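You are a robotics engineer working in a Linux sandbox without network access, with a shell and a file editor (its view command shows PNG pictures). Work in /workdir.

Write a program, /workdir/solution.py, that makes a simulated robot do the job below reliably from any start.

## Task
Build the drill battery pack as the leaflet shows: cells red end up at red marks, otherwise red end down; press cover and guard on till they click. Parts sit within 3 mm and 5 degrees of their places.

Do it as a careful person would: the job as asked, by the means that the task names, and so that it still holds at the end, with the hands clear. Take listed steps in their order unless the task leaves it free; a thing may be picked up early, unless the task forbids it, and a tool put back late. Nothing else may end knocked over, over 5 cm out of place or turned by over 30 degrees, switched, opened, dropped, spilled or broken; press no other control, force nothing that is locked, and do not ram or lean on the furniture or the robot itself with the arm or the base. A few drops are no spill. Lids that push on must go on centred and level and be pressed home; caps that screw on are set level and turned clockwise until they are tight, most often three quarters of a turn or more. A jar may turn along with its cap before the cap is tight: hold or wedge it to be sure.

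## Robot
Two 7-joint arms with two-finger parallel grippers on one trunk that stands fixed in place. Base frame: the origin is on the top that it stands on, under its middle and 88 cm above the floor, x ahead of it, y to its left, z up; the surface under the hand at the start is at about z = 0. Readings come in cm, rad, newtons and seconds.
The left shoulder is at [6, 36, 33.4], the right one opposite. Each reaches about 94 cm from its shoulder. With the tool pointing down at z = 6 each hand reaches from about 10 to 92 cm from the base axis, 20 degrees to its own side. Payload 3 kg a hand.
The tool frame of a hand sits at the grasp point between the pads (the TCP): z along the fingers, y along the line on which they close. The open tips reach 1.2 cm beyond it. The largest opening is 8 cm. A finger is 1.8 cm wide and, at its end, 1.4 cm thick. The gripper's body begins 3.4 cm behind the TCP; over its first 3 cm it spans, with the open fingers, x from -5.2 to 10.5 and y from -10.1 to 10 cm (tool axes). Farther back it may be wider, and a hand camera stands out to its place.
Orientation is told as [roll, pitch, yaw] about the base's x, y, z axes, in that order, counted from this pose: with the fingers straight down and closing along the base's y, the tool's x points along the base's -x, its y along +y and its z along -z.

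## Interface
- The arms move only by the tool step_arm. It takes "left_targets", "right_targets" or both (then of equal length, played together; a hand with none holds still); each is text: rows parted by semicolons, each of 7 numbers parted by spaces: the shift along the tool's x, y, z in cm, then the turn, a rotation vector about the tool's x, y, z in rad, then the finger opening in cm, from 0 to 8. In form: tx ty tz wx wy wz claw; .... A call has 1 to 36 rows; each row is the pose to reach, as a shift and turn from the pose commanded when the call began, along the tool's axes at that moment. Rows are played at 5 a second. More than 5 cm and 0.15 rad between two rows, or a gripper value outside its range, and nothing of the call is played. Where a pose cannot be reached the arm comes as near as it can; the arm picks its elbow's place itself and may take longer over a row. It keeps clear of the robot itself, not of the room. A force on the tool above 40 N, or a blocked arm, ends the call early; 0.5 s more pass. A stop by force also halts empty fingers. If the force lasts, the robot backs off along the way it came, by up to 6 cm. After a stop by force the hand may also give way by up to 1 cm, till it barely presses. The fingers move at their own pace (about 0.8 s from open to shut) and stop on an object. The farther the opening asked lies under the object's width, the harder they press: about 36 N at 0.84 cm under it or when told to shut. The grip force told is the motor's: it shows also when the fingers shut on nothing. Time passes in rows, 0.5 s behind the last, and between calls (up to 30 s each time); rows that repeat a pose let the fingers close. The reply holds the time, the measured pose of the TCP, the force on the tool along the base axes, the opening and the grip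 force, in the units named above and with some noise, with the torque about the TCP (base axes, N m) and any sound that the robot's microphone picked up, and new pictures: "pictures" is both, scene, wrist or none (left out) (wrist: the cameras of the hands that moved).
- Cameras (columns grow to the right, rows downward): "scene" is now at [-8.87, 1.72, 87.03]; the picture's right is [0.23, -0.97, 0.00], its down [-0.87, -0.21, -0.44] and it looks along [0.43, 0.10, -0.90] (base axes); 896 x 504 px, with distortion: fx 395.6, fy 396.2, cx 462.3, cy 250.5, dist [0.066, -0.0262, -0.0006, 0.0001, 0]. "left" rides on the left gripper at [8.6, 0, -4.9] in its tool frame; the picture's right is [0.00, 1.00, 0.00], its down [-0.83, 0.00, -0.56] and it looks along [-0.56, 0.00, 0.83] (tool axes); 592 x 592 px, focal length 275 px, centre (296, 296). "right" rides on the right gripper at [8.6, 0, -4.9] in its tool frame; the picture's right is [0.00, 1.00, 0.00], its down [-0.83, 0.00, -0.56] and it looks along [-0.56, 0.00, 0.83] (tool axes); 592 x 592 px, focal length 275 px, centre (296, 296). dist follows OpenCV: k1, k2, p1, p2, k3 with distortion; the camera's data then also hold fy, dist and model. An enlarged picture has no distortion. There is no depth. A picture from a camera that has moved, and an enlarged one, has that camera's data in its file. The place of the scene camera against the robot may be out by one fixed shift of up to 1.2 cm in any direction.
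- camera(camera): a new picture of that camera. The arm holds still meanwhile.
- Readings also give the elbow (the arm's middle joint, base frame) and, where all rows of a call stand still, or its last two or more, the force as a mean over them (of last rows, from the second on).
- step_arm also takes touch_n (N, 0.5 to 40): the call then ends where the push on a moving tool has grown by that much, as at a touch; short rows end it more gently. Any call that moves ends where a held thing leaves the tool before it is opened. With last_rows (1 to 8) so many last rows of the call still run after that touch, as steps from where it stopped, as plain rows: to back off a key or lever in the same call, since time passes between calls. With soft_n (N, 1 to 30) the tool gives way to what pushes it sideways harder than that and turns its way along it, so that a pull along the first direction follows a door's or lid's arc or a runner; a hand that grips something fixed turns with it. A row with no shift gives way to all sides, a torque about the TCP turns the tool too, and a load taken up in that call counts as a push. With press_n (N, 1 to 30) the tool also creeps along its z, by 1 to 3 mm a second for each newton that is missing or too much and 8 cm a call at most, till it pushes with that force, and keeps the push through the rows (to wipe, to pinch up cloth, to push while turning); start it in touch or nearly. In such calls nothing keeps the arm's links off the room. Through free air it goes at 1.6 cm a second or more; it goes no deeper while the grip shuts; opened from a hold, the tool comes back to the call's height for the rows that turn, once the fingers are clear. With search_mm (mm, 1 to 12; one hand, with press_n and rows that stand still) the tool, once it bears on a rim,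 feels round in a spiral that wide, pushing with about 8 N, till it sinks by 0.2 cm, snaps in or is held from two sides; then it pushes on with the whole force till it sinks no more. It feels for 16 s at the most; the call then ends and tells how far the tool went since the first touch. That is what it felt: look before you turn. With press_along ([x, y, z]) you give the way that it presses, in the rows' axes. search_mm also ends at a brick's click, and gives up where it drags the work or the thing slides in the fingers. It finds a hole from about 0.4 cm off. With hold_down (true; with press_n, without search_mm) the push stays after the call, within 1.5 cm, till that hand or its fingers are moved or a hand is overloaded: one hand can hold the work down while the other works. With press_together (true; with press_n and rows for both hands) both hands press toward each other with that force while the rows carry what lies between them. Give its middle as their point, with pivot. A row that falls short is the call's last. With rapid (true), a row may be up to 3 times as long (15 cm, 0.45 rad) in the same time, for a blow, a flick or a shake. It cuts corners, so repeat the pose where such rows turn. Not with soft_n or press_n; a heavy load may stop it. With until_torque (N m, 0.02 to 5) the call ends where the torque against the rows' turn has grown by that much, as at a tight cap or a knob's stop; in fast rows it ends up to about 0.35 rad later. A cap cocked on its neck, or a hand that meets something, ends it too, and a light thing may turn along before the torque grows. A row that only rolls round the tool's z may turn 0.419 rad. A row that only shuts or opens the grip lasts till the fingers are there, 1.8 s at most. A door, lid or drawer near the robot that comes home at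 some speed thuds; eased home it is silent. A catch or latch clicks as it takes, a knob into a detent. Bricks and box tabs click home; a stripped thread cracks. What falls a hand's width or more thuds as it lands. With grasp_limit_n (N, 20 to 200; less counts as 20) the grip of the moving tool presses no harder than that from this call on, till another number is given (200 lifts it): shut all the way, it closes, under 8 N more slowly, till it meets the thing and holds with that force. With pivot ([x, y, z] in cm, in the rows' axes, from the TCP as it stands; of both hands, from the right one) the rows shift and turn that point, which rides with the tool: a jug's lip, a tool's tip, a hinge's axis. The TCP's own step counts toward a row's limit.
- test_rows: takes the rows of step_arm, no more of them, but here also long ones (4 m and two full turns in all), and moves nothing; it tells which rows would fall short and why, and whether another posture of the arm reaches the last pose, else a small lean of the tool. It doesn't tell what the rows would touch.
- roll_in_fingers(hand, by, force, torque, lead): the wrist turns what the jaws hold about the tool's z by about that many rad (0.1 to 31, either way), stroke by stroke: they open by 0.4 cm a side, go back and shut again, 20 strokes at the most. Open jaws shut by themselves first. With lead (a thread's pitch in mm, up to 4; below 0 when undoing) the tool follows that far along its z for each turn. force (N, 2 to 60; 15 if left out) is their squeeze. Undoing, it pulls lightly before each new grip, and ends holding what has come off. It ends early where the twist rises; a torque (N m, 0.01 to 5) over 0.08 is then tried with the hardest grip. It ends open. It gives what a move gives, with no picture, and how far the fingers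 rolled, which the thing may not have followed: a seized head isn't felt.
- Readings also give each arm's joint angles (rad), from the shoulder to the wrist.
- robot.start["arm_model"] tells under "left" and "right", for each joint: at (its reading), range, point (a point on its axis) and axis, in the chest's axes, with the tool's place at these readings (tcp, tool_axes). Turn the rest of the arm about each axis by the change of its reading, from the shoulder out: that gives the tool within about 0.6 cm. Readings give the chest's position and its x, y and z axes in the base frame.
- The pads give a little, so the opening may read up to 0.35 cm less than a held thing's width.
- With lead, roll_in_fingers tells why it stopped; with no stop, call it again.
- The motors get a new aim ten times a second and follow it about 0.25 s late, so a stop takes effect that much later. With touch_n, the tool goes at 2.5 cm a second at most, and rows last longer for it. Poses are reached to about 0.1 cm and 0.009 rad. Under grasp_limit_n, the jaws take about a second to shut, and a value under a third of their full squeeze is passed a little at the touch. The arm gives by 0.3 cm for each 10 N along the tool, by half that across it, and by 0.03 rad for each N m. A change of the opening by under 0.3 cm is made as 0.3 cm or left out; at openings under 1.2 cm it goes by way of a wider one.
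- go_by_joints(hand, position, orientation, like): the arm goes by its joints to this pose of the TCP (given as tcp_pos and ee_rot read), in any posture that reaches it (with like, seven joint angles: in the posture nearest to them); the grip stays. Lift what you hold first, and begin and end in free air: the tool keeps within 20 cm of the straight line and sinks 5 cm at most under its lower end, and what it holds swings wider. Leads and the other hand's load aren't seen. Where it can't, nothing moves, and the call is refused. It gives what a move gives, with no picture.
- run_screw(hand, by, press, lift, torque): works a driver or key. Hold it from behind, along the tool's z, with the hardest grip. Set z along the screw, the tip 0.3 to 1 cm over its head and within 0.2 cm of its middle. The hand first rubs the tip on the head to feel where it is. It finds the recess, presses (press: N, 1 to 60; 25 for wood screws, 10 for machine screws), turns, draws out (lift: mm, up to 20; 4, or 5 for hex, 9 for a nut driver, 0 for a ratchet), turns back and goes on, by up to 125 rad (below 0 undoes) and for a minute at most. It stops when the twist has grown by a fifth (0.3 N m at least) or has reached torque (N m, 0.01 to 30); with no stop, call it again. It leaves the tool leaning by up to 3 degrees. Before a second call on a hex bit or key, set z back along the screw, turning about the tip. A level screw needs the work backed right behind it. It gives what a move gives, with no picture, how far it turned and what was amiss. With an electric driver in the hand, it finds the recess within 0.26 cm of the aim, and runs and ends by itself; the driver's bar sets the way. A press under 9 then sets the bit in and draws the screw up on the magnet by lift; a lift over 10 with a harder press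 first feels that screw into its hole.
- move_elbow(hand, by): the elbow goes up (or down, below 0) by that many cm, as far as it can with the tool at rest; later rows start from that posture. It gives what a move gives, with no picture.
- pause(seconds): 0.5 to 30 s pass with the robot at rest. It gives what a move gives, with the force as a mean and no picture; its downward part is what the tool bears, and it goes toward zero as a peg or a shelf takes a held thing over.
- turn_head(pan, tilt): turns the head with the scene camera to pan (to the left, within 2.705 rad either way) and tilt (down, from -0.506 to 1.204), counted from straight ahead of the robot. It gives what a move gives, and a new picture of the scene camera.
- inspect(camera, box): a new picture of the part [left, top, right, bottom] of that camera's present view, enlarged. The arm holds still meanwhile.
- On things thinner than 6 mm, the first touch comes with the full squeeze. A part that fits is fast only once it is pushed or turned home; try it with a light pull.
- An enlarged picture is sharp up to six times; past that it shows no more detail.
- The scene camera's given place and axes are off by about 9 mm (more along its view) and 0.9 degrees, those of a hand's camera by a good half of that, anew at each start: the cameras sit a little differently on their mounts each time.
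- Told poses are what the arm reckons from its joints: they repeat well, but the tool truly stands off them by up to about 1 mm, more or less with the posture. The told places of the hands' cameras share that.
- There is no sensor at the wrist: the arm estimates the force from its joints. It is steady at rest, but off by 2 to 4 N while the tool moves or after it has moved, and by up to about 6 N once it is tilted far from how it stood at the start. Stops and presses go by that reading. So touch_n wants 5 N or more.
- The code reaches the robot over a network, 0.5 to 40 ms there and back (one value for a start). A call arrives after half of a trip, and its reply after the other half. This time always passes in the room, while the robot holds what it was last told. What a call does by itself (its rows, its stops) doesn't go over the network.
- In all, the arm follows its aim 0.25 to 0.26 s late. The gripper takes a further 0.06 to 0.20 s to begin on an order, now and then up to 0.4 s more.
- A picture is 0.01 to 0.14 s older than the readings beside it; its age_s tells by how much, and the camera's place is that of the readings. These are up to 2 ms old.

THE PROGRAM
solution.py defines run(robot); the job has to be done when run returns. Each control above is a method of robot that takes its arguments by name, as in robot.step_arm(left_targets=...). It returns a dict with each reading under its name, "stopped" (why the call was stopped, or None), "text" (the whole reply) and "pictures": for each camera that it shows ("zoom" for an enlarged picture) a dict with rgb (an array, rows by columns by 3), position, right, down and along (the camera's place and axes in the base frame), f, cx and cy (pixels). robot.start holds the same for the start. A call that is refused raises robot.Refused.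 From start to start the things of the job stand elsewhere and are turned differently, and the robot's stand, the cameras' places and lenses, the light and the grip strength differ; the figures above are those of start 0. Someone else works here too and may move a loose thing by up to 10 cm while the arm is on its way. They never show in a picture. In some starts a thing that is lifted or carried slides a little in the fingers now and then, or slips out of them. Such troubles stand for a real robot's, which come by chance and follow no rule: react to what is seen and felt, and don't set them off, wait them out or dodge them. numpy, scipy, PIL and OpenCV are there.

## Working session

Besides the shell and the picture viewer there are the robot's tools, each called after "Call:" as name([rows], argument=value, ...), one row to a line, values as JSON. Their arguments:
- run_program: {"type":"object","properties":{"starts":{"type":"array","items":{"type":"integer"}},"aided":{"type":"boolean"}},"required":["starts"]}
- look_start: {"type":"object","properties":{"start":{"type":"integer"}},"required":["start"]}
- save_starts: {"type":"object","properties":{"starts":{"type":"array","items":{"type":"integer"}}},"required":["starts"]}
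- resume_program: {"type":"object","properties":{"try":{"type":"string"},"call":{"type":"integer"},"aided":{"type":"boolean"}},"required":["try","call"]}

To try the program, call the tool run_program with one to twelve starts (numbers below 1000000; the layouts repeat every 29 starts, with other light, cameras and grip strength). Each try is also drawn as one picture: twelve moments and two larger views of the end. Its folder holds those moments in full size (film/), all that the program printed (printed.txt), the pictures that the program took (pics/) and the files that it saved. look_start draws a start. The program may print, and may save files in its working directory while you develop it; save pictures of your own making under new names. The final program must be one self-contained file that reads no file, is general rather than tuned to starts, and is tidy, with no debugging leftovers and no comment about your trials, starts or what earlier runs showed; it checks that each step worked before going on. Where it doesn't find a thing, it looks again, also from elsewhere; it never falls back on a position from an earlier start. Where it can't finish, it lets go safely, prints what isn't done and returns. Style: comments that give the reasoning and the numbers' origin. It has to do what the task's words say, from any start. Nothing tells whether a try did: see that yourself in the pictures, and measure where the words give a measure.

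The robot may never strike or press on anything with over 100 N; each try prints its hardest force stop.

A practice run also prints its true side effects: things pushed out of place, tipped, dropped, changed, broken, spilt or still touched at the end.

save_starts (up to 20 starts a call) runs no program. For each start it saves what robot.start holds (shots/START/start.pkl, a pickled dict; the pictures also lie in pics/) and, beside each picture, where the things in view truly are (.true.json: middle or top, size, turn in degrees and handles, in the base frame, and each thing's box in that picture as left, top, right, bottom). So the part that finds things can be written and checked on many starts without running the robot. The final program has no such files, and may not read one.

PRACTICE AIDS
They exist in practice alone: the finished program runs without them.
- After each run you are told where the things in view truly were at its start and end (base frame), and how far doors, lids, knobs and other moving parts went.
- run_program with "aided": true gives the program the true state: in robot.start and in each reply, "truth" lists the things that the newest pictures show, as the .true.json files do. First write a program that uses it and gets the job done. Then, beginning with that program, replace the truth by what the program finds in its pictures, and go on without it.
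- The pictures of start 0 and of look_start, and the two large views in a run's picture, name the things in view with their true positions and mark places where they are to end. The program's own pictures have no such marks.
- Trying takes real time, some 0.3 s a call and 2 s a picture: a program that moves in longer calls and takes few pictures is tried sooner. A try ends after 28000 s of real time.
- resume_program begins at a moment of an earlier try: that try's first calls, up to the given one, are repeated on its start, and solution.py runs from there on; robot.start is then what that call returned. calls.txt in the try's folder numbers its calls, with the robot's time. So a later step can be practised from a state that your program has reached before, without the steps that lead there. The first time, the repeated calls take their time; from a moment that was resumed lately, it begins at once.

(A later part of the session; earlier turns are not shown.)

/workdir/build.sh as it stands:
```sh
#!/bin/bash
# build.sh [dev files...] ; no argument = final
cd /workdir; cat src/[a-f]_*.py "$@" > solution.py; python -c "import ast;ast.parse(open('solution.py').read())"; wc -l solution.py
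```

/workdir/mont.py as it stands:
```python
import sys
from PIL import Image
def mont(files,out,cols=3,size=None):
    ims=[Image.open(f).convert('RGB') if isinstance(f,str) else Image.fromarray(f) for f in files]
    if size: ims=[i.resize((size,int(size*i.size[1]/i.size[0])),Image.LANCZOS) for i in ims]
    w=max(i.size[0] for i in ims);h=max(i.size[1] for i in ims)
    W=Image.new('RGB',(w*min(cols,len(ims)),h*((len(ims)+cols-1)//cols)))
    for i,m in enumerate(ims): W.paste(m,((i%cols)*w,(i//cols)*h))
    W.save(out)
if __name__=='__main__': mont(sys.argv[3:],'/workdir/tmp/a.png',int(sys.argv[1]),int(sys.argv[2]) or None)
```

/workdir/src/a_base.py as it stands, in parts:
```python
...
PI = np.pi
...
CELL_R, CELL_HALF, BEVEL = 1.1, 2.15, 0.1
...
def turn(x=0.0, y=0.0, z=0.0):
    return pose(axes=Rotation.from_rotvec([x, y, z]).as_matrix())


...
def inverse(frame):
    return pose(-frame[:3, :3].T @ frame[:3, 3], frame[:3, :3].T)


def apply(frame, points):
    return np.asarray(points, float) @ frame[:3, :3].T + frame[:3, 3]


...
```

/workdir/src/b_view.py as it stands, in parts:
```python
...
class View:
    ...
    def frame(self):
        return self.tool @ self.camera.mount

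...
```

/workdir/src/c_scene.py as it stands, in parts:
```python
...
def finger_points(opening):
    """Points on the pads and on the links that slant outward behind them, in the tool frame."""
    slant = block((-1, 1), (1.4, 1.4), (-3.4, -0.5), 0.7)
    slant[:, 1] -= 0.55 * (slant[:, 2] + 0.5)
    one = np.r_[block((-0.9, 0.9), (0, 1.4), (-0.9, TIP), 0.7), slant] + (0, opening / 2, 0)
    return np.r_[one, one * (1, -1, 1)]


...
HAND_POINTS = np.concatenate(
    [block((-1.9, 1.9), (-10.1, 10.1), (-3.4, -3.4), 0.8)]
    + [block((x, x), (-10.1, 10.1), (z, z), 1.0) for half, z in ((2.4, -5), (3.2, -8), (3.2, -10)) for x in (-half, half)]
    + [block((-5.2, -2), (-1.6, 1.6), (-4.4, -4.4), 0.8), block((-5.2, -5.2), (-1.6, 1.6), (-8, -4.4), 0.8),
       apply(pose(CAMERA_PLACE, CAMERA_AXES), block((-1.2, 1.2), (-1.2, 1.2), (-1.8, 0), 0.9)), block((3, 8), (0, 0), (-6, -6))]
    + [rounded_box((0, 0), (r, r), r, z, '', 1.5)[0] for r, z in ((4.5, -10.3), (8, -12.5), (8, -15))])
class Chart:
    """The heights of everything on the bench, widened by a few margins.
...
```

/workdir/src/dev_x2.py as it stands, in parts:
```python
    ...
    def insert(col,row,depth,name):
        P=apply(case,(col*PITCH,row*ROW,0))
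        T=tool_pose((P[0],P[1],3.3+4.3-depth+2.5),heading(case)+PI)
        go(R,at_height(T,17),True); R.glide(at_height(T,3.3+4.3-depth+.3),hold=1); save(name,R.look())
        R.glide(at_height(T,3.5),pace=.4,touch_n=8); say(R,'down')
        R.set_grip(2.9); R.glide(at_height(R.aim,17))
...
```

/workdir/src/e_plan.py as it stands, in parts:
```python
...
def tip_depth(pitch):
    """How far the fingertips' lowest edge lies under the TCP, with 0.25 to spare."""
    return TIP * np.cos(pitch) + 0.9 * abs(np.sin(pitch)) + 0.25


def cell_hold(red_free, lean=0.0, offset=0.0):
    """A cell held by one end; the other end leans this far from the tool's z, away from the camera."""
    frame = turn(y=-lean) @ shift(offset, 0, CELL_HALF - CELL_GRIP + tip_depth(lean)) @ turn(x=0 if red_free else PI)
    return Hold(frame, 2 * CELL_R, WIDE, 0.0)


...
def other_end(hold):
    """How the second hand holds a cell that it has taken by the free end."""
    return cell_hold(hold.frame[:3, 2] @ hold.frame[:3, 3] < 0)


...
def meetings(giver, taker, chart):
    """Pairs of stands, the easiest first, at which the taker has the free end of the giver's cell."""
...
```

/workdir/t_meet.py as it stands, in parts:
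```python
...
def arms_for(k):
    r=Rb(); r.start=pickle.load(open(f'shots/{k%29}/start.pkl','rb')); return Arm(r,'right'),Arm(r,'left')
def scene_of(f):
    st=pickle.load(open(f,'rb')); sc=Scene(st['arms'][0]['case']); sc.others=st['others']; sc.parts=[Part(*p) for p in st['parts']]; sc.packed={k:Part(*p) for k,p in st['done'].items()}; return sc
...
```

```bash
cd /workdir && cat src/e_plan.py src/dev_hooks.py t_meet.py t_plan.py
```

```text
# ---------------------------------------------------------------- planning

# A way to hold a part: its pose in the tool frame, its width between the pads, how much wider the
# fingers open to take it, and a cost.
Hold = namedtuple('Hold', 'frame width gap cost')
# A pose of one arm for taking or leaving a part.
Stand = namedtuple('Stand', 'cost arm hold tool joints')
NOWHERE = Stand(np.inf, None, None, None, None)

CELL_GRIP = 2.2                     # room for the fingertips along a cell: half its length, and less than stands out of a pocket
WIDE, NARROW = 1.4, 0.6             # gaps; with the narrow one a finger fits between the two rows of cells
# Costs for keeping none, one, two, ... of the chart's margins.
FINGER_COSTS = np.array([np.inf, 1.5, 0.6, 0.1, 0, 0])
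HAND_COSTS = np.array([np.inf, 6, 3, 1, 0.3, 0])
HANDOVER_COST, WORST_COST = 2.5, 16


def tip_depth(pitch):
    """How far the fingertips' lowest edge lies under the TCP, with 0.25 to spare."""
    return TIP * np.cos(pitch) + 0.9 * abs(np.sin(pitch)) + 0.25


def cell_hold(red_free, lean=0.0, offset=0.0):
    """A cell held by one end; the other end leans this far from the tool's z, away from the camera."""
    frame = turn(y=-lean) @ shift(offset, 0, CELL_HALF - CELL_GRIP + tip_depth(lean)) @ turn(x=0 if red_free else PI)
    return Hold(frame, 2 * CELL_R, WIDE, 0.0)


def holds(part):
    """The ways to hold a part as it lies. Leaning gains reach and room; a deep grip outlasts a slide."""
    if part.kind == 'cell' and part.upright:
        ways = [cell_hold(part.frame[2, 2] < 0, lean)._replace(cost=4 * lean ** 2) for lean in (0, 0.25, -0.2, 0.45, 0.65)]
    elif part.kind == 'cell':
        ways = [cell_hold(red_free, PI / 2 - pitch, tip_depth(pitch) - CELL_R)._replace(cost=2 * pitch ** 2)
                for pitch in (0, 0.2, 0.42, 0.6, 0.8) for red_free in (False, True)]
    else:
        x, half, _, low, high, _ = SHAPES[part.kind][-1]    # the tower, the chimney or the guard itself
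        rises = (0, 0.35, 0.6) if part.kind == 'guard' else (0,)
        ways = [Hold(inverse(tool_pose((x, 0, max(high - 2, low + tip_depth(pitch)) + rise), quarter * PI / 2, pitch)),
                     2 * half[1 - quarter % 2], WIDE, 4 * pitch ** 2 + 4 * rise)
                for pitch, rise, quarter in product((0, 0.25, -0.25, 0.45, -0.45, 0.65), rises, range(4))]
    return ways + [way._replace(gap=NARROW, cost=way.cost + 3) for way in ways]


def spun(frame, count):
    return [frame @ turn(z=2 * PI * k / count) for k in range(count)]


def alike(part):
    """The poses in which a part looks as it does now, as far as a grip from above can use them."""
    if part.kind != 'cell':
        return [part.frame]
    if part.upright:
        return spun(part.frame, 24)
    down = np.arctan2(-part.frame[2, 1], -part.frame[2, 0])
    return [part.frame @ turn(z=down + roll) for roll in (0, 0.08, -0.08)]


def best_stand(arm, hold, frames, opening, chart, limit=WORST_COST, avoid=()):
    """The cheapest clear and reachable pose with the held part at one of the frames.

    Room is quick to look up and postures are slow to find, so the search goes in the order of
    room and ends where no later pose can gain 0.4 on the best one.
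    """
    tools = np.reshape(frames, (-1, 4, 4)) @ inverse(hold.frame)
    span = np.linalg.norm(apply_all(tools, arm.flange[None])[:, 0] - arm.pivots[0], axis=1)
    tools, span = tools[(span < 81) & (tools[:, 2, 2] < 0.9)], span[(span < 81) & (tools[:, 2, 2] < 0.9)]
    if not len(tools):
        return NOWHERE
    costs = (FINGER_COSTS[chart.room(apply_all(tools, finger_points(opening)), 0)]
             + HAND_COSTS[chart.room(apply_all(tools, HAND_POINTS))]
             + 4 * np.maximum(tools[:, 2, 2], 0)                                # pointing up, the wrist hangs low
             + 0.1 * (1 - tools[:, :3, 0] @ arm.aim[:3, 0]))                    # a short turn is quicker
    for side, tried in avoid:
        costs += 6 * (side == arm.side) * (np.linalg.norm((tools - tried) * (5, 5, 5, 1), axis=(1, 2)) < 2.5)
    best = NOWHERE
    for k in np.argsort(costs + 0.01 * abs(span - 50)):
        if costs[k] + 0.4 > min(best.cost, limit):
            break
        joints = arm.posture(tools[k])
        if joints is None or not chart.room(arm.link_points(joints[None]))[0]:
            continue
        # Close to the shoulder, the way straight up can be harder on the arm than the pose itself.
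        line = [joints]
        for rise in (7, 16, 25) if span[k] < 35 else ():
            line.append(None if line[-1] is None else arm.posture(shift(z=rise) @ tools[k], line[-1]))
        cost = costs[k] + (np.inf if line[-1] is None else arm.strain(np.array(line)).max())
        if cost < min(best.cost, limit):
            best = Stand(cost, arm, hold, tools[k], joints)
    return best


def other_end(hold):
    """How the second hand holds a cell that it has taken by the free end."""
    return cell_hold(hold.frame[:3, 2] @ hold.frame[:3, 3] < 0)


def best_route(arms, scene, parts, goals, avoid):
    """The cheapest way to bring one of the parts to one of the goals, as (part, pick, place).

    If the two stands are of different arms, the part is a cell and changes hands in between.
    """
    chart, best, limit = Chart(scene), None, WORST_COST
    places = {}

    def place_for(arm, hold):
        key = arm.side, hold.frame.round(3).tobytes()
        if key not in places:
            places[key] = best_stand(arm, hold, goals, hold.width + NARROW / 2, chart)
        return places[key]

    parts = sorted(parts, key=lambda part: length(part.frame[:2, 3] - scene.case[:2, 3]))
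    options = [(hold.cost + extra, part, hold, giver, taker) for part in parts for hold in holds(part)
               for giver, taker in product(arms, arms) for extra in [HANDOVER_COST * (giver is not taker)]
               if giver is taker or part.kind == 'cell']
    for cost, part, hold, giver, taker in sorted(options, key=lambda option: option[0]):
        if cost + 0.4 > limit:
            break
        place = place_for(taker, hold if giver is taker else other_end(hold))
        cost += place.cost
        if cost + 0.4 < limit:
            pick = best_stand(giver, hold, alike(part), hold.width + hold.gap, chart, limit - cost, avoid)
            if pick.arm:
                best, limit = (part, pick, place), cost + pick.cost
    return best


def meetings(giver, taker, chart):
    """Pairs of stands, the easiest first, at which the taker has the free end of the giver's cell."""
    hold = other_end(giver.hold)
    body = cKDTree(apply(inverse(giver.hold.frame), HAND_POINTS))
    rolls = [roll for roll in (0, PI)                   # the fingers stay parallel and the hands 2 cm apart
             if body.query(apply(turn(z=roll) @ inverse(hold.frame), HAND_POINTS))[0].min() > 2]
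    # The cell's free end points across to the taker's side, midway between the two arms.
    across = np.sign(taker.pivots[0, 1]) * np.sign(giver.hold.frame[:3, 2] @ giver.hold.frame[:3, 3])
    found = []
    for slope, slant, (x, z) in product((0, 0.5, -0.5), (0, 0.5, -0.5), ((38, 30), (34, 32))):
        if sum(give.cost + take.cost < 2.5 for give, take in found) > 3:
            break
        for frame in spun(shift(x, 0, z) @ turn(z=slant) @ turn(x=slope - across * PI / 2), 8):
            give = best_stand(giver, giver.hold, [frame], 4, chart, 5)
            if give.arm:
                take = best_stand(taker, hold, [frame @ turn(z=roll) for roll in rolls], 4, chart, 5)
                if take.arm:
                    found.append((give, take))
    return sorted(found, key=lambda pair: pair[0].cost + pair[1].cost)


def free_spots(scene, part, count=3):
    """Poses for a part on level wood with room all round, near the middle of both arms' reach."""
    chart = Chart(scene, [part])
    grid = apply(at_height(scene.case, 0), block((-34, 34), (-6, 20), (0, 0), 1.5))
    axes = turn(z=heading(scene.case))
    half = np.add(SHAPES[part.kind][0][1], 0.5 if part.kind in ('plate', 'cover') else 1.3)
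    plan = grid[:, None] + apply(axes, block((-half[0], half[0]), (-half[1], half[1]), (0.3, 0.3), 0.8))
    on_board = scene.inside(BOARD, plan)
    grid[:, 2] = BOARD_TOP * on_board.any(1)
    plan[..., 2] += grid[:, 2:]
    room = chart.room(plan, 0) * (on_board.all(1) == on_board.any(1))
    order = np.argsort(np.linalg.norm(grid[:, :2] - (38, 10), axis=1) - 4 * room)
    spots = []
    for spot in grid[order][room[order] > 1]:
        if len(spots) < count and all(length(spot - other) > 5 for other in spots):
            spots.append(spot)
    if part.kind == 'cell':
        return [frame for spot in spots for end in (0, PI) for frame in spun(shift(*spot) @ shift(z=CELL_HALF) @ turn(x=end), 8)]
    return [frame for spot in spots for frame in spun(shift(*spot) @ axes, 4 if part.kind == 'guard' else 2)]


# ======== dev hooks
import pickle, time, traceback
np.set_printoptions(precision=3, suppress=True, linewidth=200)
LOG = open('log.txt', 'w')
def log(*a): print(*a, file=LOG, flush=True)
def pk(v): return (dict(rgb=v.raw, f=v.focal, cx=v.centre[0]+.5, cy=v.centre[1]+.5), v.tool, v.opening, v.camera.mount, v.camera.balance)
class Spy:
    def __init__(s, r): s.r, s.n, s.t, s.pics = r, 0, 0, 0
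    def __getattr__(s, name):
        a = getattr(s.r, name)
        if name in ('start', 'Refused'): return a
        def f(**k):
            s.n += 1
            try: r = a(**k)
            except s.r.Refused as e:
                s.n -= 1; log('  %s REFUSED %s' % (name, str(e)[:100]), k.get('hand'), np.round(k.get('position', 0), 1), np.round(k.get('orientation', 0), 2), np.round(k.get('like', 0), 1)); raise
            s.t = r.get('time', s.t)
            odd = [l for l in r['text'].split('\n') if not l.startswith(('left_', 'right_', 'time', 'chest', 'head', 'truth', 'left joints allow', 'right joints allow', 'hardest', 'stops so far', 'every row'))]
            if name in ('step_arm', 'go_by_joints'):
                h = k.get('hand') or ('left' if 'left_targets' in k else 'right')
                log('  #%d %.1f %s %s' % (s.n, s.t, name[:4], h[0]), np.round(r[h+'_tcp_pos'], 2), 'o%.2f' % r[h+'_opening'], 'F', r[h+'_contact_force'], 'q', np.round(r[h+'_joint angles'], 1), {x: y for x, y in k.items() if x.endswith(('_n', '_mm'))} or '', ' | '.join(odd)[:700 if 'press_n' in k else 200])
            elif name == 'test_rows' and odd: log('  #%d' % s.n, name, ' | '.join(odd)[:200])
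            elif name != 'test_rows': log('  #%d %s' % (s.n, name))
            return r
        return f
def wrap(cls, name, before=None, after=None):
    old = getattr(cls, name)
    def f(s, *a, **k):
        if before: before(s, *a)
        r = old(s, *a, **k)
        if after: after(s, r, *a)
        return r
    setattr(cls, name, f)
def d_stand(s): return '%s c%.1f tilt%.2f yaw%.0f' % (s.arm.side[0], s.cost, np.arccos(np.clip(-s.tool[2, 2], -1, 1)), np.degrees(np.arctan2(-s.tool[1, 0], -s.tool[0, 0])))
def dump(job):
    st = dict(arms=[dict(mount=a.camera.mount, balance=a.camera.balance, case=a.case, parked=a.parked) for a in job.arms], red_up=job.red_up, hues=job.scene.hues, others=job.scene.others,
              parts=[(p.kind, p.frame) for p in job.scene.parts], done={k: (p.kind, p.frame) for k, p in job.scene.packed.items()}, free=np.packbits(job.scene.free))
    pickle.dump(st, open('state%03d.pkl' % job.robot.n, 'wb'))
wrap(Job, 'do', lambda s, step: (log('STEP', step, 'after call', s.robot.n, 'cpu %.0f' % time.process_time()), dump(s) if step in ((-2, 1), 'plate', 'cover', 'guard') else 0))
wrap(Job, 'fetch', lambda s, part, pick, place: log(' route', part.kind, part.frame[:3, 3], part.frame[:3, 2].round(2), d_stand(pick), '->', d_stand(place)))
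wrap(Job, 'find_parts', lambda s, views, known: pickle.dump([pk(v) for v in views], open('views%03d.pkl' % s.robot.n, 'wb')), lambda s, r, views, known: log(' found', r, [(p.kind[:2], *p.frame[:2, 3].round(1).tolist(), round(float(p.frame[2, 2]), 2)) for p in s.scene.parts]))
wrap(Job, 'calibrate', None, lambda s, r, arm: log(' cal', arm.side, arm.case[:3, 3], heading(arm.case), between(pose(CAMERA_PLACE, CAMERA_AXES), arm.camera.mount)))
wrap(Scene, 'refit', None, lambda s, r, view, part: log('  refit %.2f' % r[1], r[0][:3, 3]-part.frame[:3, 3], between(part.frame, r[0])[3:]))
_fit = fit_part
LAST = {}
def fit_part(views, kind, *a, **k):
    r = _fit(views, kind, *a, **k); LAST['share'] = max(LAST.get('share', 0), r[1]); LAST['n'] = LAST.get('n', 0)+1; LAST['view'] = views[-1]; return r
def _held_before(s, viewer, holder): LAST.update(hold=holder.hold.frame, share=0, n=0)
def _held(s, r, viewer, holder):
    log('  held %.2f (%d)' % (LAST['share'], LAST['n']), holder.hold.frame[:3, 3]-LAST['hold'][:3, 3], Rotation.from_matrix(holder.hold.frame[:3, :3]@LAST['hold'][:3, :3].T).as_rotvec())
    if holder.load.kind != 'cell' or LAST['share'] < .75: pickle.dump((pk(LAST['view']), holder.load.kind, holder.tool@holder.hold.frame), open('held%03d.pkl' % s.robot.n, 'wb'))
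wrap(Job, 'find_held', _held_before, _held)
wrap(Job, 'lower', None, lambda s, r, arm, tool: log('  lowered %.2f' % r, between(tool, arm.tool)))
wrap(Arm, 'push', None, lambda s, r, *a: log('  pushed', r, 'part z %.2f' % ((s.tool@s.hold.frame)[2, 3]-s.case[2, 3]), s.reply[s.side+'_torque']))
_shown = shown
def _cc(s):
    def shown2(*a):
        r = _shown(*a); LAST['cc'].append(round(float(r), 2)); return r
    LAST['cc'] = []; globals()['shown'] = shown2
def _cc2(s, r): globals()['shown'] = _shown; log('  cells', LAST['cc'], len(r))
wrap(Job, 'check_cells', _cc, _cc2)
_init = Trouble.__init__
def _tr(s, *a): log(' TROUBLE', *a); Exception.__init__(s, *a)
Trouble.__init__ = _tr
STATE = None
def restore(job, st):
    for a, e in zip(job.arms, st['arms']): a.camera.mount, a.camera.balance, a.case, a.parked = e['mount'], e['balance'], e['case'], e['parked']
    sc = job.scene = Scene(job.right.case); job.red_up = st['red_up']; sc.hues, sc.others = st['hues'], st['others']
    sc.free = np.unpackbits(st['free'])[:sc.free.size].reshape(sc.free.shape).astype(bool)
    sc.parts = [Part(*p) for p in st['parts']]; sc.packed = {k: Part(*p) for k, p in st['done'].items()}
_run = run
def run(robot):
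    try: _run(Spy(robot))
    except Exception: log(traceback.format_exc()); raise
    log('END cpu %.0f' % time.process_time())

def resumed(robot, start, state):
    full = pickle.load(open('/workdir/shots/%d/start.pkl' % (start % 29), 'rb'))
    log('start keys', [k for k in full if k not in robot.start], list(robot.start['pictures']))
    for k in full: robot.start.setdefault(k, full[k])
    robot.start['pictures'] = full['pictures']
    job = Job(Spy(robot)); restore(job, pickle.load(open('/workdir/runs/' + state, 'rb')))
    return job
from sv import *
class Rb: pass
def arms_for(k):
    r=Rb(); r.start=pickle.load(open(f'shots/{k%29}/start.pkl','rb')); return Arm(r,'right'),Arm(r,'left')
def scene_of(f):
    st=pickle.load(open(f,'rb')); sc=Scene(st['arms'][0]['case']); sc.others=st['others']; sc.parts=[Part(*p) for p in st['parts']]; sc.packed={k:Part(*p) for k,p in st['done'].items()}; return sc
if __name__=='__main__':
  R,L=arms_for(17); sc=scene_of('runs/016_start17/state039.pkl')
  print(L.low,L.high,R.low,R.high)
  L.hold=cell_hold(False); L.aim=tool_pose((41.8,43.5,4.7),np.radians(-106))
  hub=tool_pose((34,16.2,38)); q0=L.posture(hub)
  for g,t in meetings(L,R,Chart(sc))[:8]:
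    path=np.linspace(q0,g.joints,20); T=L.forward(path)[0]
    print('%.1f %.1f'%(g.cost,t.cost),g.joints.round(1),t.joints.round(1),'x',g.tool[:3,0].round(1),'z',g.tool[:3,2].round(1),'minz %.1f'%T[:,2,3].min(),Rotation.from_matrix(g.tool[:3,:3]@DOWN).as_euler('xyz').round(2))
# offline planning of the whole job from a state pkl
from t_meet import *
exec(open('/workdir/src/f_job.py').read())
def desc(s):
    z=s.tool[:3,2]; return '%s c%.1f tilt%.2f yaw%.0f%s'%(s.arm.side[0].upper(),s.cost,np.arccos(-z[2]),np.degrees(np.arctan2(-s.tool[1,0],-s.tool[0,0])),'' if s.hold.gap==WIDE else ' narrow')
def plan_all(k,sc,thr=1.5):
    r=Rb(); r.start=pickle.load(open(f'shots/{k%29}/start.pkl','rb')); job=Job(r); job.scene=sc; arms=job.arms
    job.red_up={(c,r):(c%2==0)==(r<0) for r in (1,-1) for c in range(-2,3)}; t0=time.time(); txt=[]
    for step in job.steps_left():
        kind='cell' if step in job.red_up else step; goals=job.seats(step)
        for attempt in range(3):
            parts=[p for p in sc.parts if p.kind==kind]; t1=time.time()
            if not parts: txt.append('   NO '+kind); break
            r=best_route(arms,sc,parts,goals,[]) if kind!='guard' or parts[0].frame[2,2]>.997 else None; tag=''
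            if r is None:
                r=best_route(arms,sc,parts,free_spots(sc,parts[0]),[]); tag='SPOT '
            if r is None: txt.append('   %s NO ROUTE %s'%(kind,[p.frame[:3,3].round(1) for p in parts])); break
            part,pick,place=r; extra=''
            if pick.arm is not place.arm:
                pick.arm.hold=pick.hold; t2=time.time(); m=meetings(pick.arm,place.arm,Chart(sc)); extra=' meet %d %.1f %.1fs'%(len(m),m[0][0].cost+m[0][1].cost if m else -1,time.time()-t2)
            if tag or extra or pick.cost+place.cost+pick.hold.cost>thr: txt.append('   %s%s (%.0f,%.0f%s) %s -> %s%s [%.1fs]'%(tag,kind,*part.frame[:2,3],'' if part.upright else ' lying',desc(pick),desc(place),extra,time.time()-t1))
            part.frame=place.tool@place.hold.frame; place.arm.aim=place.tool
            if not tag: sc.parts.remove(part); sc.packed[step]=part; break
    print(k,'%.1fs'%(time.time()-t0)); print('\n'.join(txt))
if __name__=='__main__':
    for f in sys.argv[1:]:
        sc=scene_of(f); k=int(f.split('start')[1].split('/')[0])
        print([len(free_spots(sc,p)) for p in sc.parts[:4]])
        plan_all(k,sc,0 if len(sys.argv)<3 else 1.5)
```

```bash
cd /workdir && cat src/f_job.py
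```

```text
# ---------------------------------------------------------------- the job

# Heights of the parts' frames in the finished pack, over the case's top face.
SEATS = {'cell': 0.15, 'plate': 2.3, 'cover': -1.1, 'guard': 6.1}
# How far over its seat a part is measured in the hand: clear of the pack even if it has slid and tipped.
HOVERS = {'cell': 6, 'plate': 5, 'cover': 11, 'guard': 3}
# A part that stops higher than this over its seat has caught on a rim.
CAUGHT = {'cell': 0.5, 'plate': 0.35, 'cover': 0.9, 'guard': 0.9}
TOUCH = 8                           # N; the force reading wanders by up to 4 N while the tool moves
FAR_SIDE = 54                       # behind this x stand tall machines with levers, so swings stay short of it

# Where the hands look from: x and y from the case's middle, z, yaw, pitch. Close-ups of the case
# from three sides calibrate the camera; wide views from both long sides of the board show the parts.
FIRST_LOOKS = {'left': [(38, 19, 28, 0, 0.4), (38, 5, 34, 0, 0.4), (38, 32, 38, 0, 0.4)],
               'right': [(36, 2, 30, 0, 0.3), (36, -15, 34, 0, 0.3), (36, 20, 34, 0, 0.3)]}
CLOSE_UPS = {'left': [(9, -5, 17, 0, 0.5), (6, -6, 20, -PI / 2, 0), (7, -3, 20, -PI, 0)],
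             'right': [(6, -7, 14, 0, 0.6), (3.6, 0.4, 16, PI / 2, 0), (-0.8, 0, 16, PI, 0)]}
WIDE_VIEWS = {'left': [(13, 24, 34, -PI, 0.1), (10, 34, 38, -0.7 * PI, 0.2), (8, 28, 36, 0, 0.4), (1, 27, 46, 0, 0.45)],
              'right': [(13, 13, 30, PI, 0.1), (11.5, -5, 30, PI, 0), (10, -24, 30, PI, 0), (0, -22, 38, 0, 0.45),
                        (-2, 8, 38, 0, 0.45)]}
TOP_VIEW = (6, 0, 20, 0, 0.6)       # at this pitch the camera looks straight down


class Lost(Trouble):
    """A part is not where it was thought to be."""


class Job:
    def __init__(self, robot):
        self.robot = robot
        self.arms = self.right, self.left = Arm(robot, 'right'), Arm(robot, 'left')
        self.scene, self.red_up = None, {}              # red_up tells each pocket's mark, by (column, row)
        self.avoid = []                                 # grips that went wrong

    def other(self, arm):
        return self.left if arm is self.right else self.right

    # -- getting about

    def glide(self, arm, *goals, **options):
        arrived = arm.glide(*goals, **options)
        self.check_load(arm)
        return arrived

    def check_load(self, arm):
        if arm.load and arm.opening < arm.hold.width - 0.7:
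            part, arm.load = arm.load, None
            raise Lost(f'the {part.kind} slipped out of the {arm.side} hand')

    def outfit(self, arm):
        """Points on a hand and on its load, which may have slid, in the tool frame."""
        if not arm.load:
            return np.r_[HAND_POINTS, finger_points(arm.grip)]
        load = apply(arm.hold.frame, skin(arm.load.kind, 0.8))
        return np.r_[HAND_POINTS, finger_points(arm.hold.width), load + (0, 0, 1.5)]

    def swing_over(self, arm, goal, joints=None):
        """Lifts the hand and swings it above the goal at the lowest clear height; returns whether there is one."""
        other, points = self.other(arm), self.outfit(arm)
        chart = Chart(self.scene, [arm.load, other.load]) if self.scene else None
        beside = cKDTree(apply(other.tool, self.outfit(other)))
        refused = set()
        for needed, height in product((4, 2), (16, 22, 30, 40)):
            start, end = (at_height(each, max(each[2, 3], height)) for each in (arm.aim, goal))
            first, last = arm.posture(start, arm.joints), arm.posture(end, joints)
            if first is None or last is None or height in refused:
                continue
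            path = np.linspace(first, last, 3 + int(14 * abs(last - first).max()))
            tools = arm.forward(path)[0]
            swept = apply_all(tools, points)
            under_way = np.linalg.norm(tools[:, None, :2, 3] - tools[[0, -1], :2, 3], axis=2).min(1) > 12
            if (swept[under_way, :, 0] > FAR_SIDE).any():
                continue
            if chart and min(chart.room(swept).min(), chart.room(arm.link_points(path)).min() + 3) < needed:
                continue
            if beside.query(swept.reshape(-1, 3), distance_upper_bound=2)[0].min() < 2:
                continue
            arm.parked = False
            if start[2, 3] > arm.aim[2, 3] + 0.3 and not self.glide(arm, start, pace=4):
                raise Trouble(f'the {arm.side} hand was stopped on its way up')
            arrived = arm.swing(end, last)
            self.check_load(arm)
            if arrived:
                return True
            if arrived is not None:
                raise Lost(f'the {arm.side} hand was stopped on its way')
            refused.add(height)
        return False

    def travel(self, arm, goal, joints=None):
        """Brings the hand above the goal. Where one swing would go too wide, it comes in close to the robot between two."""
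        hub = tool_pose((34, 0.45 * arm.pivots[0, 1], 38))
        if not (self.swing_over(arm, goal, joints) or self.swing_over(arm, hub) and self.swing_over(arm, goal, joints)):
            raise Trouble(f'the {arm.side} hand has no clear way')

    def park(self, arm):
        """Takes an arm high up and out to its own side."""
        if not arm.parked:
            self.travel(arm, tool_pose((28, 1.55 * arm.pivots[0, 1], 48)))
            arm.parked = True

    # -- looking

    def visit(self, arm, spot, origin=(0, 0)):
        """Goes to a looking place; returns whether it could."""
        x, y, z, yaw, pitch = spot
        self.park(self.other(arm))
        try:
            self.travel(arm, tool_pose((origin[0] + x, origin[1] + y, z), yaw, pitch))
        except Trouble:
            return False
        return True

    def calibrate(self, arm):
        """Finds the case, and from it the camera's mount and white balance. Returns the first wide view."""
        views, sightings = [], []
        case = None
        for spot in FIRST_LOOKS[arm.side]:
            if case is None and self.visit(arm, spot):
                views = [arm.look()]
                case = find_case(views[0], (spot[0] - 6, spot[1]), 30)
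        if case is None:
            raise Trouble('the case is nowhere to be seen')
        for spot in [None] + CLOSE_UPS[arm.side]:
            if spot:
                if not self.visit(arm, spot, case[:2, 3]):
                    continue
                views.append(arm.look(apply(case, block((-9, 9), (-5, 5), (0, 0), 20))))
            rough = find_case(views[-1], case[:2, 3], 10)
            if rough is not None:
                seen, _ = fit_part(views[-1:], 'case', rough, [1, 1, 1, 0.1, 0.1, 0.1], (0.5, 0.25, 0.12, 0.08))
                sightings.append((views[-1], inverse(views[-1].frame) @ seen))
                case, miss = calibrate(arm.camera, sightings)
        if len(sightings) < 3 or miss > 0.2:
            raise Trouble(f'the {arm.side} camera could not be calibrated')
        arm.case = case
        colours = mark_colours(views[1:], case)
        self.red_up = {pocket: green < 0.6 * red for pocket, (red, green, _) in colours.items()}
        white = np.median([colour for pocket, colour in colours.items() if not self.red_up[pocket]], axis=0)
        arm.camera.balance = np.float32(white.mean() / white)
        return views[0]

    def look_around(self, arm, lift=0):
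        return [arm.look() for x, y, z, yaw, pitch in WIDE_VIEWS[arm.side]
                if self.visit(arm, (x, y, z + lift, yaw, pitch), arm.case[:2, 3])]

    def survey(self):
        """The first look at everything. The start pictures count too."""
        views = [arm.view(self.robot.start['pictures'][arm.side]) for arm in self.arms
                 if length(arm.tool[:3, 3] - self.robot.start[arm.side + '_tcp_pos']) < 0.01]
        for arm in self.arms:                           # straight back, away from the machines
            if arm.aim[0, 3] > 40:
                arm.glide(shift(x=38 - arm.aim[0, 3]) @ arm.aim, pace=4)
        for arm in (self.left, self.right):
            views += [self.calibrate(arm)] + self.look_around(arm)
        self.scene = Scene(self.right.case)
        self.find_parts(views, [])

    def find_parts(self, views, known):
        """Finds the loose parts anew, other than the known ones; returns whether none is missing."""
        scene = self.scene
        scene.parts = list(known)
        for kind, count in COUNTS.items():
            scene.find(views, kind, count - sum(part.kind == kind for part in [*scene.packed.values(), *known]))
        scene.carve(views)
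        return len(scene.parts) + len(scene.packed) == sum(COUNTS.values())

    def check_cells(self):
        """Sees from above which pockets are filled rightly, and returns the cells that are upside down."""
        arm, wrong = self.right, []
        if not self.visit(arm, TOP_VIEW, arm.case[:2, 3]):
            raise Trouble('the case cannot be looked into')
        views = [arm.look(apply(arm.case, block((-9, 9), (-5, 5), (0, 3), 20)))]
        for pocket, red_up in self.red_up.items():
            seat = self.seats(pocket)[0]
            upright = shift(*seat[:3, 3])
            # Each end shows its colour in a ring between its contact and its rim.
            green, red = (shown(views, apply(upright, ring((radius + CELL_R) / 2, CELL_HALF)), colour) > 0.55
                          for radius, colour in zip(CONTACT_R, ('green', 'red')))
            self.scene.packed.pop(pocket, None)
            if red if red_up else green:
                self.scene.packed[pocket] = Part('cell', seat)
            elif red or green:
                wrong.append(Part('cell', seat @ turn(x=PI)))
        return wrong

    def look_again(self, lift):
        """A new survey, by the second arm too if the first one's views do not show all parts."""
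        wrong = [] if 'plate' in self.scene.packed else self.check_cells()
        views = []
        for arm in self.arms:
            views += self.look_around(arm, lift)
            if self.find_parts(views, wrong):
                break

    def find_held(self, viewer, holder):
        """Measures where the holder's part sits in its fingers, for it may have slid and tipped."""
        kind, tool, held = holder.load.kind, holder.tool, holder.hold.frame
        points = apply(tool @ held, skin(kind, 0.8))
        view = viewer.look(np.r_[points + 1, points - (1, 1, 2)])
        reaches = (0.6, 0.3, 0.15, 0.08)
        # Pads that hold it well leave it free only to move along their faces.
        best = fit_part([view], kind, tool @ held, [0.5, 0.08, 0.5, 0.01, 0.2, 0.01], reaches, tool[:3, :3])
        for sag, across, pivot, along in product((0, 0.15, -0.15), (0, 0.7, -0.7), (0, 0.25, -0.25), (0, 0.7, 1.4)):
            if best[1] < 0.75:
                guess = tool @ turn(x=sag, y=pivot) @ shift(across, 0, along) @ held
                fit = fit_part([view], kind, guess, [0.5, 0.3, 0.5, 0.1, 0.2, 0.03], reaches, tool[:3, :3])
                best = max(best, fit, key=lambda each: each[1])
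        if best[1] < 0.5:
            raise Trouble(f'the {kind} cannot be made out in the {holder.side} hand')
        holder.hold = holder.hold._replace(frame=inverse(tool) @ best[0])

    # -- taking and leaving

    def pick(self, part, stand):
        """Looks at a part from just above, in case it has been moved, and takes it."""
        arm, hold = stand.arm, stand.hold
        self.park(self.other(arm))
        self.travel(arm, shift(z=6) @ stand.tool, stand.joints)
        arm.grip = hold.width + hold.gap
        if not arm.glide(shift(z=6) @ stand.tool, hold=1):
            raise Trouble(f'the {arm.side} hand did not get above the {part.kind}')
        view = arm.look()
        frame, share = self.scene.refit(view, part)
        if share < 0.5 or length(frame[:3, 3] - part.frame[:3, 3]) > 0.9:
            raise Lost(f'the {part.kind} is not where it was')
        taken = frame @ inverse(part.frame) @ stand.tool @ hold.frame
        part.frame = frame
        self.scene.carve([view])
        stand = best_stand(arm, hold, [taken], arm.grip, Chart(self.scene))
        if not stand.arm or not arm.can_glide(shift(z=5) @ stand.tool, stand.tool):
            raise Trouble(f'there is no room to take the {part.kind} this way')
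        if not arm.glide(shift(z=5) @ stand.tool, stand.tool, pace=1, hold=1, touch_n=TOUCH):
            raise Lost(f'the {arm.side} hand touched something on its way to the {part.kind}')
        self.grasp(arm, part, hold)

    def grasp(self, arm, part, hold):
        arm.set_grip(0)
        if part.kind == 'guard' and abs(arm.opening - hold.width) > 0.22:
            # Its sides differ by only 0.4, so the fingers tell better than a picture which they have.
            hold = hold._replace(frame=hold.frame @ turn(z=PI / 2), width=2 * sum(GUARD_HALF) - hold.width)
        if not -0.4 < arm.opening - hold.width < 0.2:
            arm.set_grip(hold.width + hold.gap)
            raise Lost(f'the {arm.side} hand did not get hold of the {part.kind}')
        arm.load, arm.hold = part, hold

    def let_go(self, arm, retreat, gap):
        part, arm.load = arm.load, None
        part.frame = arm.tool @ arm.hold.frame
        arm.set_grip(arm.hold.width + gap)
        if not arm.glide(retreat, pace=2):
            raise Lost(f'the {arm.side} hand did not get clear of the {part.kind}')

    def hand_over(self, giver):
        """Passes a cell to the other hand, which takes it by its free end."""
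        taker, part = self.other(giver), giver.load
        for give, take in meetings(giver, taker, Chart(self.scene, [part]))[:8]:
            try:
                self.park(taker)
                self.travel(giver, give.tool, give.joints)
                self.travel(taker, take.tool @ shift(z=-7), take.joints)
                break
            except Lost:
                raise
            except Trouble:
                continue
        else:
            raise Trouble('the hands cannot meet')
        taker.grip = take.hold.width + take.hold.gap
        if not (self.glide(giver, give.tool) and taker.glide(take.tool @ shift(z=-5), hold=1)):
            raise Trouble('the hands did not meet')
        planned = give.tool @ giver.hold.frame
        self.find_held(taker, giver)
        tool = giver.tool @ giver.hold.frame @ inverse(planned) @ take.tool
        try:
            if not taker.glide(tool @ shift(z=-3), tool, pace=0.6, hold=1, touch_n=TOUCH):
                raise Trouble('the taking hand touched something')
            self.grasp(taker, part, take.hold)
        except Trouble:
            taker.glide(tool @ shift(z=-7))
            raise
        self.let_go(giver, giver.aim @ shift(z=-7), WIDE)
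        self.park(giver)

    def bring_above(self, arm, goals, hover):
        """Carries the load over the best of the goals and returns the tool's pose for setting it there."""
        kind, chart = arm.load.kind, Chart(self.scene, [arm.load])
        trim = arm.case @ inverse(self.scene.case)      # each arm has its own small errors of place

        def plan(frames):
            # The last 0.3 cm are left to touch, so fingertips that come a little low are no obstacle.
            stand = best_stand(arm, arm.hold, shift(z=0.3) @ frames, arm.hold.width + NARROW / 2, chart)
            if not stand.arm:
                raise Trouble(f'the {arm.side} hand has no room to set the {kind} down')
            return stand._replace(tool=shift(z=-0.3) @ stand.tool)

        self.park(self.other(arm))
        stand = plan(np.array(goals))
        self.travel(arm, shift(z=hover) @ stand.tool, stand.joints)
        for _ in range(3):                              # a part that hangs loosely tips again when it is righted
            above = shift(z=hover) @ trim @ stand.tool
            if not self.glide(arm, at_height(above, max(arm.aim[2, 3], above[2, 3])), above):
                raise Trouble(f'the {arm.side} hand did not get the {kind} above its place')
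            self.find_held(arm, arm)
            last, stand = stand, plan((stand.tool @ stand.hold.frame)[None])
            if length(between(last.tool, stand.tool) * (1, 1, 1, 8, 8, 8)) < 0.6:
                return trim @ stand.tool
        raise Trouble(f'the {kind} does not stay put in the {arm.side} hand')

    def lower(self, arm, tool):
        """Lowers the load to a pose of the tool, or until it touches; returns how far above it stopped."""
        self.glide(arm, at_height(tool, arm.aim[2, 3] - 0.5), shift(z=-0.15) @ tool, pace=0.45, touch_n=TOUCH)
        return arm.tool[2, 3] - tool[2, 3]

    def set_aside(self, arm, goals):
        """Stands the load on bare wood."""
        if self.lower(arm, self.bring_above(arm, goals, 5)) > 0.5:
            raise Trouble(f'the {arm.load.kind} met something before it stood')
        self.let_go(arm, shift(z=5) @ arm.aim, WIDE)

    def seats(self, step):
        """The poses of a part that finish a step."""
        case = self.scene.case
        if step in self.red_up:
            column, row = step
            return spun(case @ shift(column * PITCH, row * ROW, SEATS['cell']) @ turn(x=0 if self.red_up[step] else PI), 4)
        if step == 'guard':
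            return spun(case @ shift(TOWER_X, 0, SEATS[step]), 2)
        return [case @ shift(z=SEATS[step])]

    def fit_in(self, arm, step):
        """Lowers the load into its seat by touch, feeling for the way in where it catches."""
        part, clicks = arm.load, arm.clicks
        for _ in range(3):
            tool = self.bring_above(arm, self.seats(step), HOVERS[part.kind])
            if self.lower(arm, tool) > CAUGHT[part.kind]:
                arm.push(10, 3, search_mm=3)
                self.check_load(arm)
            if arm.tool[2, 3] - tool[2, 3] < CAUGHT[part.kind]:
                break
        else:
            raise Trouble(f'the {part.kind} does not go in')
        if step in ('cover', 'guard') and not self.press_home(arm, clicks):
            print(f'The {step} has not clicked.')
        self.let_go(arm, at_height(arm.aim, max(16, arm.aim[2, 3] + 6)), NARROW)
        if part.kind != 'cell':                         # the cells are looked at together
            self.confirm(arm, part)
        self.scene.parts.remove(part)
        self.scene.packed[step] = Part(part.kind, self.seats(step)[0])

    def press_home(self, arm, clicks):
        """Presses harder and harder until there is one more click than so many; returns whether there is."""
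        for force in (12, 16, 20, 24, 27, 30, 30):
            if arm.clicks == clicks:
                arm.push(force, 8)
        if arm.clicks == clicks:                        # 30 N is the most to be asked for; each further mm adds 3 N
            arm.glide(shift(z=-0.25) @ arm.aim, pace=0.05, hold=3)
        arm.push(3, 8)                                  # else the hand would spring down when it lets go
        return arm.clicks > clicks

    def confirm(self, arm, part):
        """Looks whether a part that has been let go sits at its place."""
        seat = arm.case @ inverse(self.scene.case) @ self.seats(part.kind)[0]
        frame, share = fit_part([arm.look()], part.kind, seat, [0.3, 0.3, 0.1, 0.03, 0.03, 0.05], (0.6, 0.3, 0.15, 0.1))
        log('  confirm %.2f' % share, between(seat, frame))

    # -- the steps

    def fetch(self, part, pick, place):
        self.avoid.append((pick.arm.side, pick.tool))
        self.pick(part, pick)
        if place.arm is not pick.arm:
            self.hand_over(pick.arm)
        self.avoid.pop()

    def do(self, step):
        """Puts one part into the pack; a part that cannot get there as it lies is first set down better."""
        kind = 'cell' if step in self.red_up else step
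        for _ in range(3):
            parts = [part for part in self.scene.parts if part.kind == kind]
            if not parts:
                raise Lost(f'there is no {kind} to be seen')
            parts = [part for part in parts if self.scene.inside(JIG, part.frame[:3, 3], -1)] or parts  # those are in the way
            # The guard is too small to show its lean in the fingers, so it is only taken from level.
            leaning = kind == 'guard' and parts[0].frame[2, 2] < 0.997
            route = None if leaning else best_route(self.arms, self.scene, parts, self.seats(step), self.avoid)
            if route:
                self.fetch(*route)
                return self.fit_in(route[2].arm, step)
            spots = free_spots(self.scene, parts[0])
            route = best_route(self.arms, self.scene, parts, spots, self.avoid)
            if not route:
                raise Lost(f'no hand can take the {kind}')
            self.fetch(*route)
            self.set_aside(route[2].arm, spots)
        raise Trouble(f'the {kind} cannot be brought to the pack')

    def steps_left(self):
        """The leaflet's steps that are not done: back row, front row, plate, cover, guard."""
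        back = int(np.sign(self.scene.case[0, 1]))      # the row that is farther from the robot
        steps = [(column, row) for row in (back, -back) for column in range(-2, 3)] + ['plate', 'cover', 'guard']
        return [step for step in steps if step not in self.scene.packed]

    def build(self):
        """Works through the steps. After a trouble, what is held is put down and what is lost is looked for."""
        failures, lost = 0, False
        while self.steps_left() and failures < 6:
            try:
                for arm in self.arms:
                    if arm.load:
                        self.set_aside(arm, free_spots(self.scene, arm.load))
                if lost:
                    self.look_again(2 * (failures - 1))
                    lost = False
                if self.steps_left()[0] == 'plate' and (self.check_cells() or self.steps_left()[0] != 'plate'):
                    raise Lost('a cell is not in its pocket as marked')
                self.do(self.steps_left()[0])
                failures = 0
            except (Trouble, self.robot.Refused) as trouble:
                failures, lost = failures + 1, lost or isinstance(trouble, Lost)
                print(f'Trouble: {trouble}.')

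    def run(self):
        self.survey()
        self.build()
        for arm in self.arms:
            self.park(arm)
        print(f'Not done: {self.steps_left()}' if self.steps_left() else 'The pack is built.')


def run(robot):
    Job(robot).run()
```

```bash
cd /workdir && cat sv.py && cat > tmp/m1.py <<'E'
import sys; sys.path.insert(0,'/workdir')
from t_meet import *
for pitch in (0,0.2,0.42,0.6,0.8):
    h=cell_hold(False,PI/2-pitch,tip_depth(pitch)-CELL_R); o=other_end(h)
    body=cKDTree(apply(inverse(h.frame),HAND_POINTS))
    print(pitch,[round(body.query(apply(turn(z=r)@inverse(o.frame),HAND_POINTS))[0].min(),2) for r in (0,PI)],
      [round(cKDTree(apply(inverse(h.frame),finger_points(2.2))).query(apply(turn(z=r)@inverse(o.frame),finger_points(2.2)))[0].min(),2) for r in (0,PI)], h.frame[:3,3].round(2))
E
python tmp/m1.py
```

```text
import pickle,glob,sys,time,os
exec(''.join(open(f).read() for f in sorted(glob.glob('/workdir/src/[a-e]_*.py'))))
from mont import mont
np.set_printoptions(precision=3,suppress=True,linewidth=200)
NOM=pose(CAMERA_PLACE,CAMERA_AXES)
def surveys():
    out={}
    for f in sorted(glob.glob('/workdir/runs/*/survey.pkl')):
        if int(f.split('/')[-2][:3])>=13: out[int(f.split('start')[-1].split('/')[0])]=f
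    return out
def load(k):
    d=pickle.load(open(surveys()[k],'rb')); out={}
    for side,e in d.items():
        cam=Camera(); cam.mount=e['mount']
        out[side]=dict(cam=cam,case=e['case'],**{n:[View(*v,cam) for v in e[n]] for n in ('cal','views','first')})
    return out
def draw(v,kind,frame,k=2,col=(0,255,255),im=None):
    if im is None: im=cv2.resize(v.raw,None,fx=k,fy=k,interpolation=cv2.INTER_CUBIC)
    for p,_,_ in outline_of(kind,apply(inverse(frame),v.frame[:3,3]),v.focal):
        for u in (v.project(apply(frame,p))+.5)*k:
            if abs(u).max()<1e4: cv2.circle(im,(int(u[0]),int(u[1])),1,col,-1)
    return im

def saved(run,name,mount=None):
    pic,tool,op,m=pickle.load(open(f'/workdir/runs/{run}/{name}.pkl','rb'))
    cam=Camera(); cam.mount=m if mount is None else mount
    return View(pic,tool,op,cam)
0 [np.float64(1.72), np.float64(2.01)] [np.float64(0.3), np.float64(0.3)] [-1.1   0.    0.35]
0.2 [np.float64(2.97), np.float64(3.44)] [np.float64(0.44), np.float64(0.44)] [-1.19  0.    0.76]
0.42 [np.float64(4.62), np.float64(5.0)] [np.float64(0.44), np.float64(0.44)] [-1.13  0.    1.18]
0.6 [np.float64(5.96), np.float64(5.95)] [np.float64(0.42), np.float64(0.42)] [-0.97  0.    1.45]
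0.8 [np.float64(7.37), np.float64(7.19)] [np.float64(0.42), np.float64(0.42)] [-0.72  0.    1.65]
```

```bash
cd /workdir && sed -i 's/the hands 2 cm apart/the hands 1.5 cm apart/; s/HAND_POINTS))\[0\].min() > 2\]/HAND_POINTS))[0].min() > 1.5]/' src/e_plan.py && cat > tmp/m2.py <<'E'
import sys; sys.path.insert(0,'/workdir')
from t_meet import *
R,L=arms_for(17); sc=scene_of('runs/016_start17/state039.pkl'); ch=Chart(sc)
for g,t in ((L,R),(R,L)):
 for pitch in (0,0.2,0.42,0.6):
  for red in (False,True):
    g.hold=cell_hold(red,PI/2-pitch,tip_depth(pitch)-CELL_R); t0=time.time()
    m=meetings(g,t,ch)
    print(g.side,pitch,red,len(m),[(round(a.cost,1),round(b.cost,1),a.tool[:3,2].round(1).tolist(),b.tool[:3,2].round(1).tolist()) for a,b in m[:2]],'%.1fs'%(time.time()-t0))
E
python tmp/m2.py
```

```text
left 0 False 5 [(np.float64(0.1), np.float64(0.7), [-0.7, -0.0, -0.7], [0.0, 1.0, 0.0]), (np.float64(0.1), np.float64(0.7), [0.0, 0.0, -1.0], [0.0, 1.0, 0.0])] 0.1s
left 0 True 5 [(np.float64(0.1), np.float64(0.7), [-0.7, -0.0, -0.7], [0.0, 1.0, -0.0]), (np.float64(0.1), np.float64(0.7), [-0.0, -0.0, -1.0], [-0.0, 1.0, -0.0])] 0.1s
left 0.2 False 5 [(np.float64(0.1), np.float64(0.7), [0.0, -0.2, -1.0], [0.0, 1.0, 0.0]), (np.float64(0.4), np.float64(0.7), [0.7, -0.2, -0.7], [0.0, 1.0, 0.0])] 0.1s
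left 0.2 True 5 [(np.float64(0.1), np.float64(0.7), [-0.0, -0.2, -1.0], [-0.0, 1.0, -0.0]), (np.float64(0.4), np.float64(0.7), [0.7, -0.2, -0.7], [-0.0, 1.0, -0.0])] 0.1s
left 0.42 False 8 [(np.float64(0.1), np.float64(0.7), [0.0, -0.4, -0.9], [0.0, 1.0, 0.0]), (np.float64(0.7), np.float64(0.7), [0.6, -0.4, -0.6], [0.0, 1.0, 0.0])] 0.2s
left 0.42 True 8 [(np.float64(0.1), np.float64(0.7), [-0.0, -0.4, -0.9], [-0.0, 1.0, -0.0]), (np.float64(0.7), np.float64(0.7), [0.6, -0.4, -0.6], [-0.0, 1.0, -0.0])] 0.2s
left 0.6 False 8 [(np.float64(0.2), np.float64(0.7), [0.0, -0.6, -0.8], [0.0, 1.0, 0.0]), (np.float64(0.2), np.float64(1.3), [0.0, -0.6, -0.8], [0.0, 1.0, 0.0])] 0.2s
left 0.6 True 8 [(np.float64(0.2), np.float64(0.7), [-0.0, -0.6, -0.8], [-0.0, 1.0, -0.0]), (np.float64(0.2), np.float64(1.3), [-0.0, -0.6, -0.8], [0.0, 1.0, -0.0])] 0.2s
right 0 False 10 [(np.float64(0.3), np.float64(1.0), [0.7, 0.0, -0.7], [0.0, -1.0, 0.0]), (np.float64(0.7), np.float64(0.7), [1.0, 0.0, -0.0], [0.0, -1.0, 0.0])] 0.2s
right 0 True 10 [(np.float64(0.3), np.float64(1.0), [0.7, 0.0, -0.7], [0.0, -1.0, -0.0]), (np.float64(0.7), np.float64(0.7), [1.0, 0.0, 0.0], [-0.0, -1.0, -0.0])] 0.2s
right 0.2 False 10 [(np.float64(0.4), np.float64(1.0), [0.7, 0.2, -0.7], [0.0, -1.0, 0.0]), (np.float64(0.1), np.float64(1.3), [-0.0, 0.2, -1.0], [0.0, -1.0, 0.0])] 0.2s
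right 0.2 True 10 [(np.float64(0.4), np.float64(1.0), [0.7, 0.2, -0.7], [0.0, -1.0, -0.0]), (np.float64(0.1), np.float64(1.3), [0.0, 0.2, -1.0], [-0.0, -1.0, -0.0])] 0.2s
right 0.42 False 9 [(np.float64(0.1), np.float64(1.3), [-0.0, 0.4, -0.9], [0.0, -1.0, 0.0]), (np.float64(0.2), np.float64(1.2), [-0.6, 0.4, -0.6], [0.0, -1.0, 0.0])] 0.2s
right 0.42 True 9 [(np.float64(0.1), np.float64(1.3), [0.0, 0.4, -0.9], [-0.0, -1.0, -0.0]), (np.float64(0.2), np.float64(1.2), [-0.6, 0.4, -0.6], [-0.0, -1.0, -0.0])] 0.2s
right 0.6 False 9 [(np.float64(0.2), np.float64(1.3), [-0.0, 0.6, -0.8], [0.0, -1.0, 0.0]), (np.float64(0.2), np.float64(1.2), [-0.6, 0.6, -0.6], [0.0, -1.0, 0.0])] 0.3s
right 0.6 True 9 [(np.float64(0.2), np.float64(1.3), [0.0, 0.6, -0.8], [-0.0, -1.0, -0.0]), (np.float64(0.2), np.float64(1.2), [-0.6, 0.6, -0.6], [-0.0, -1.0, -0.0])] 0.2s
```

```bash
cd /workdir && ./build.sh src/dev_hooks.py
```

```text
1582 solution.py
```

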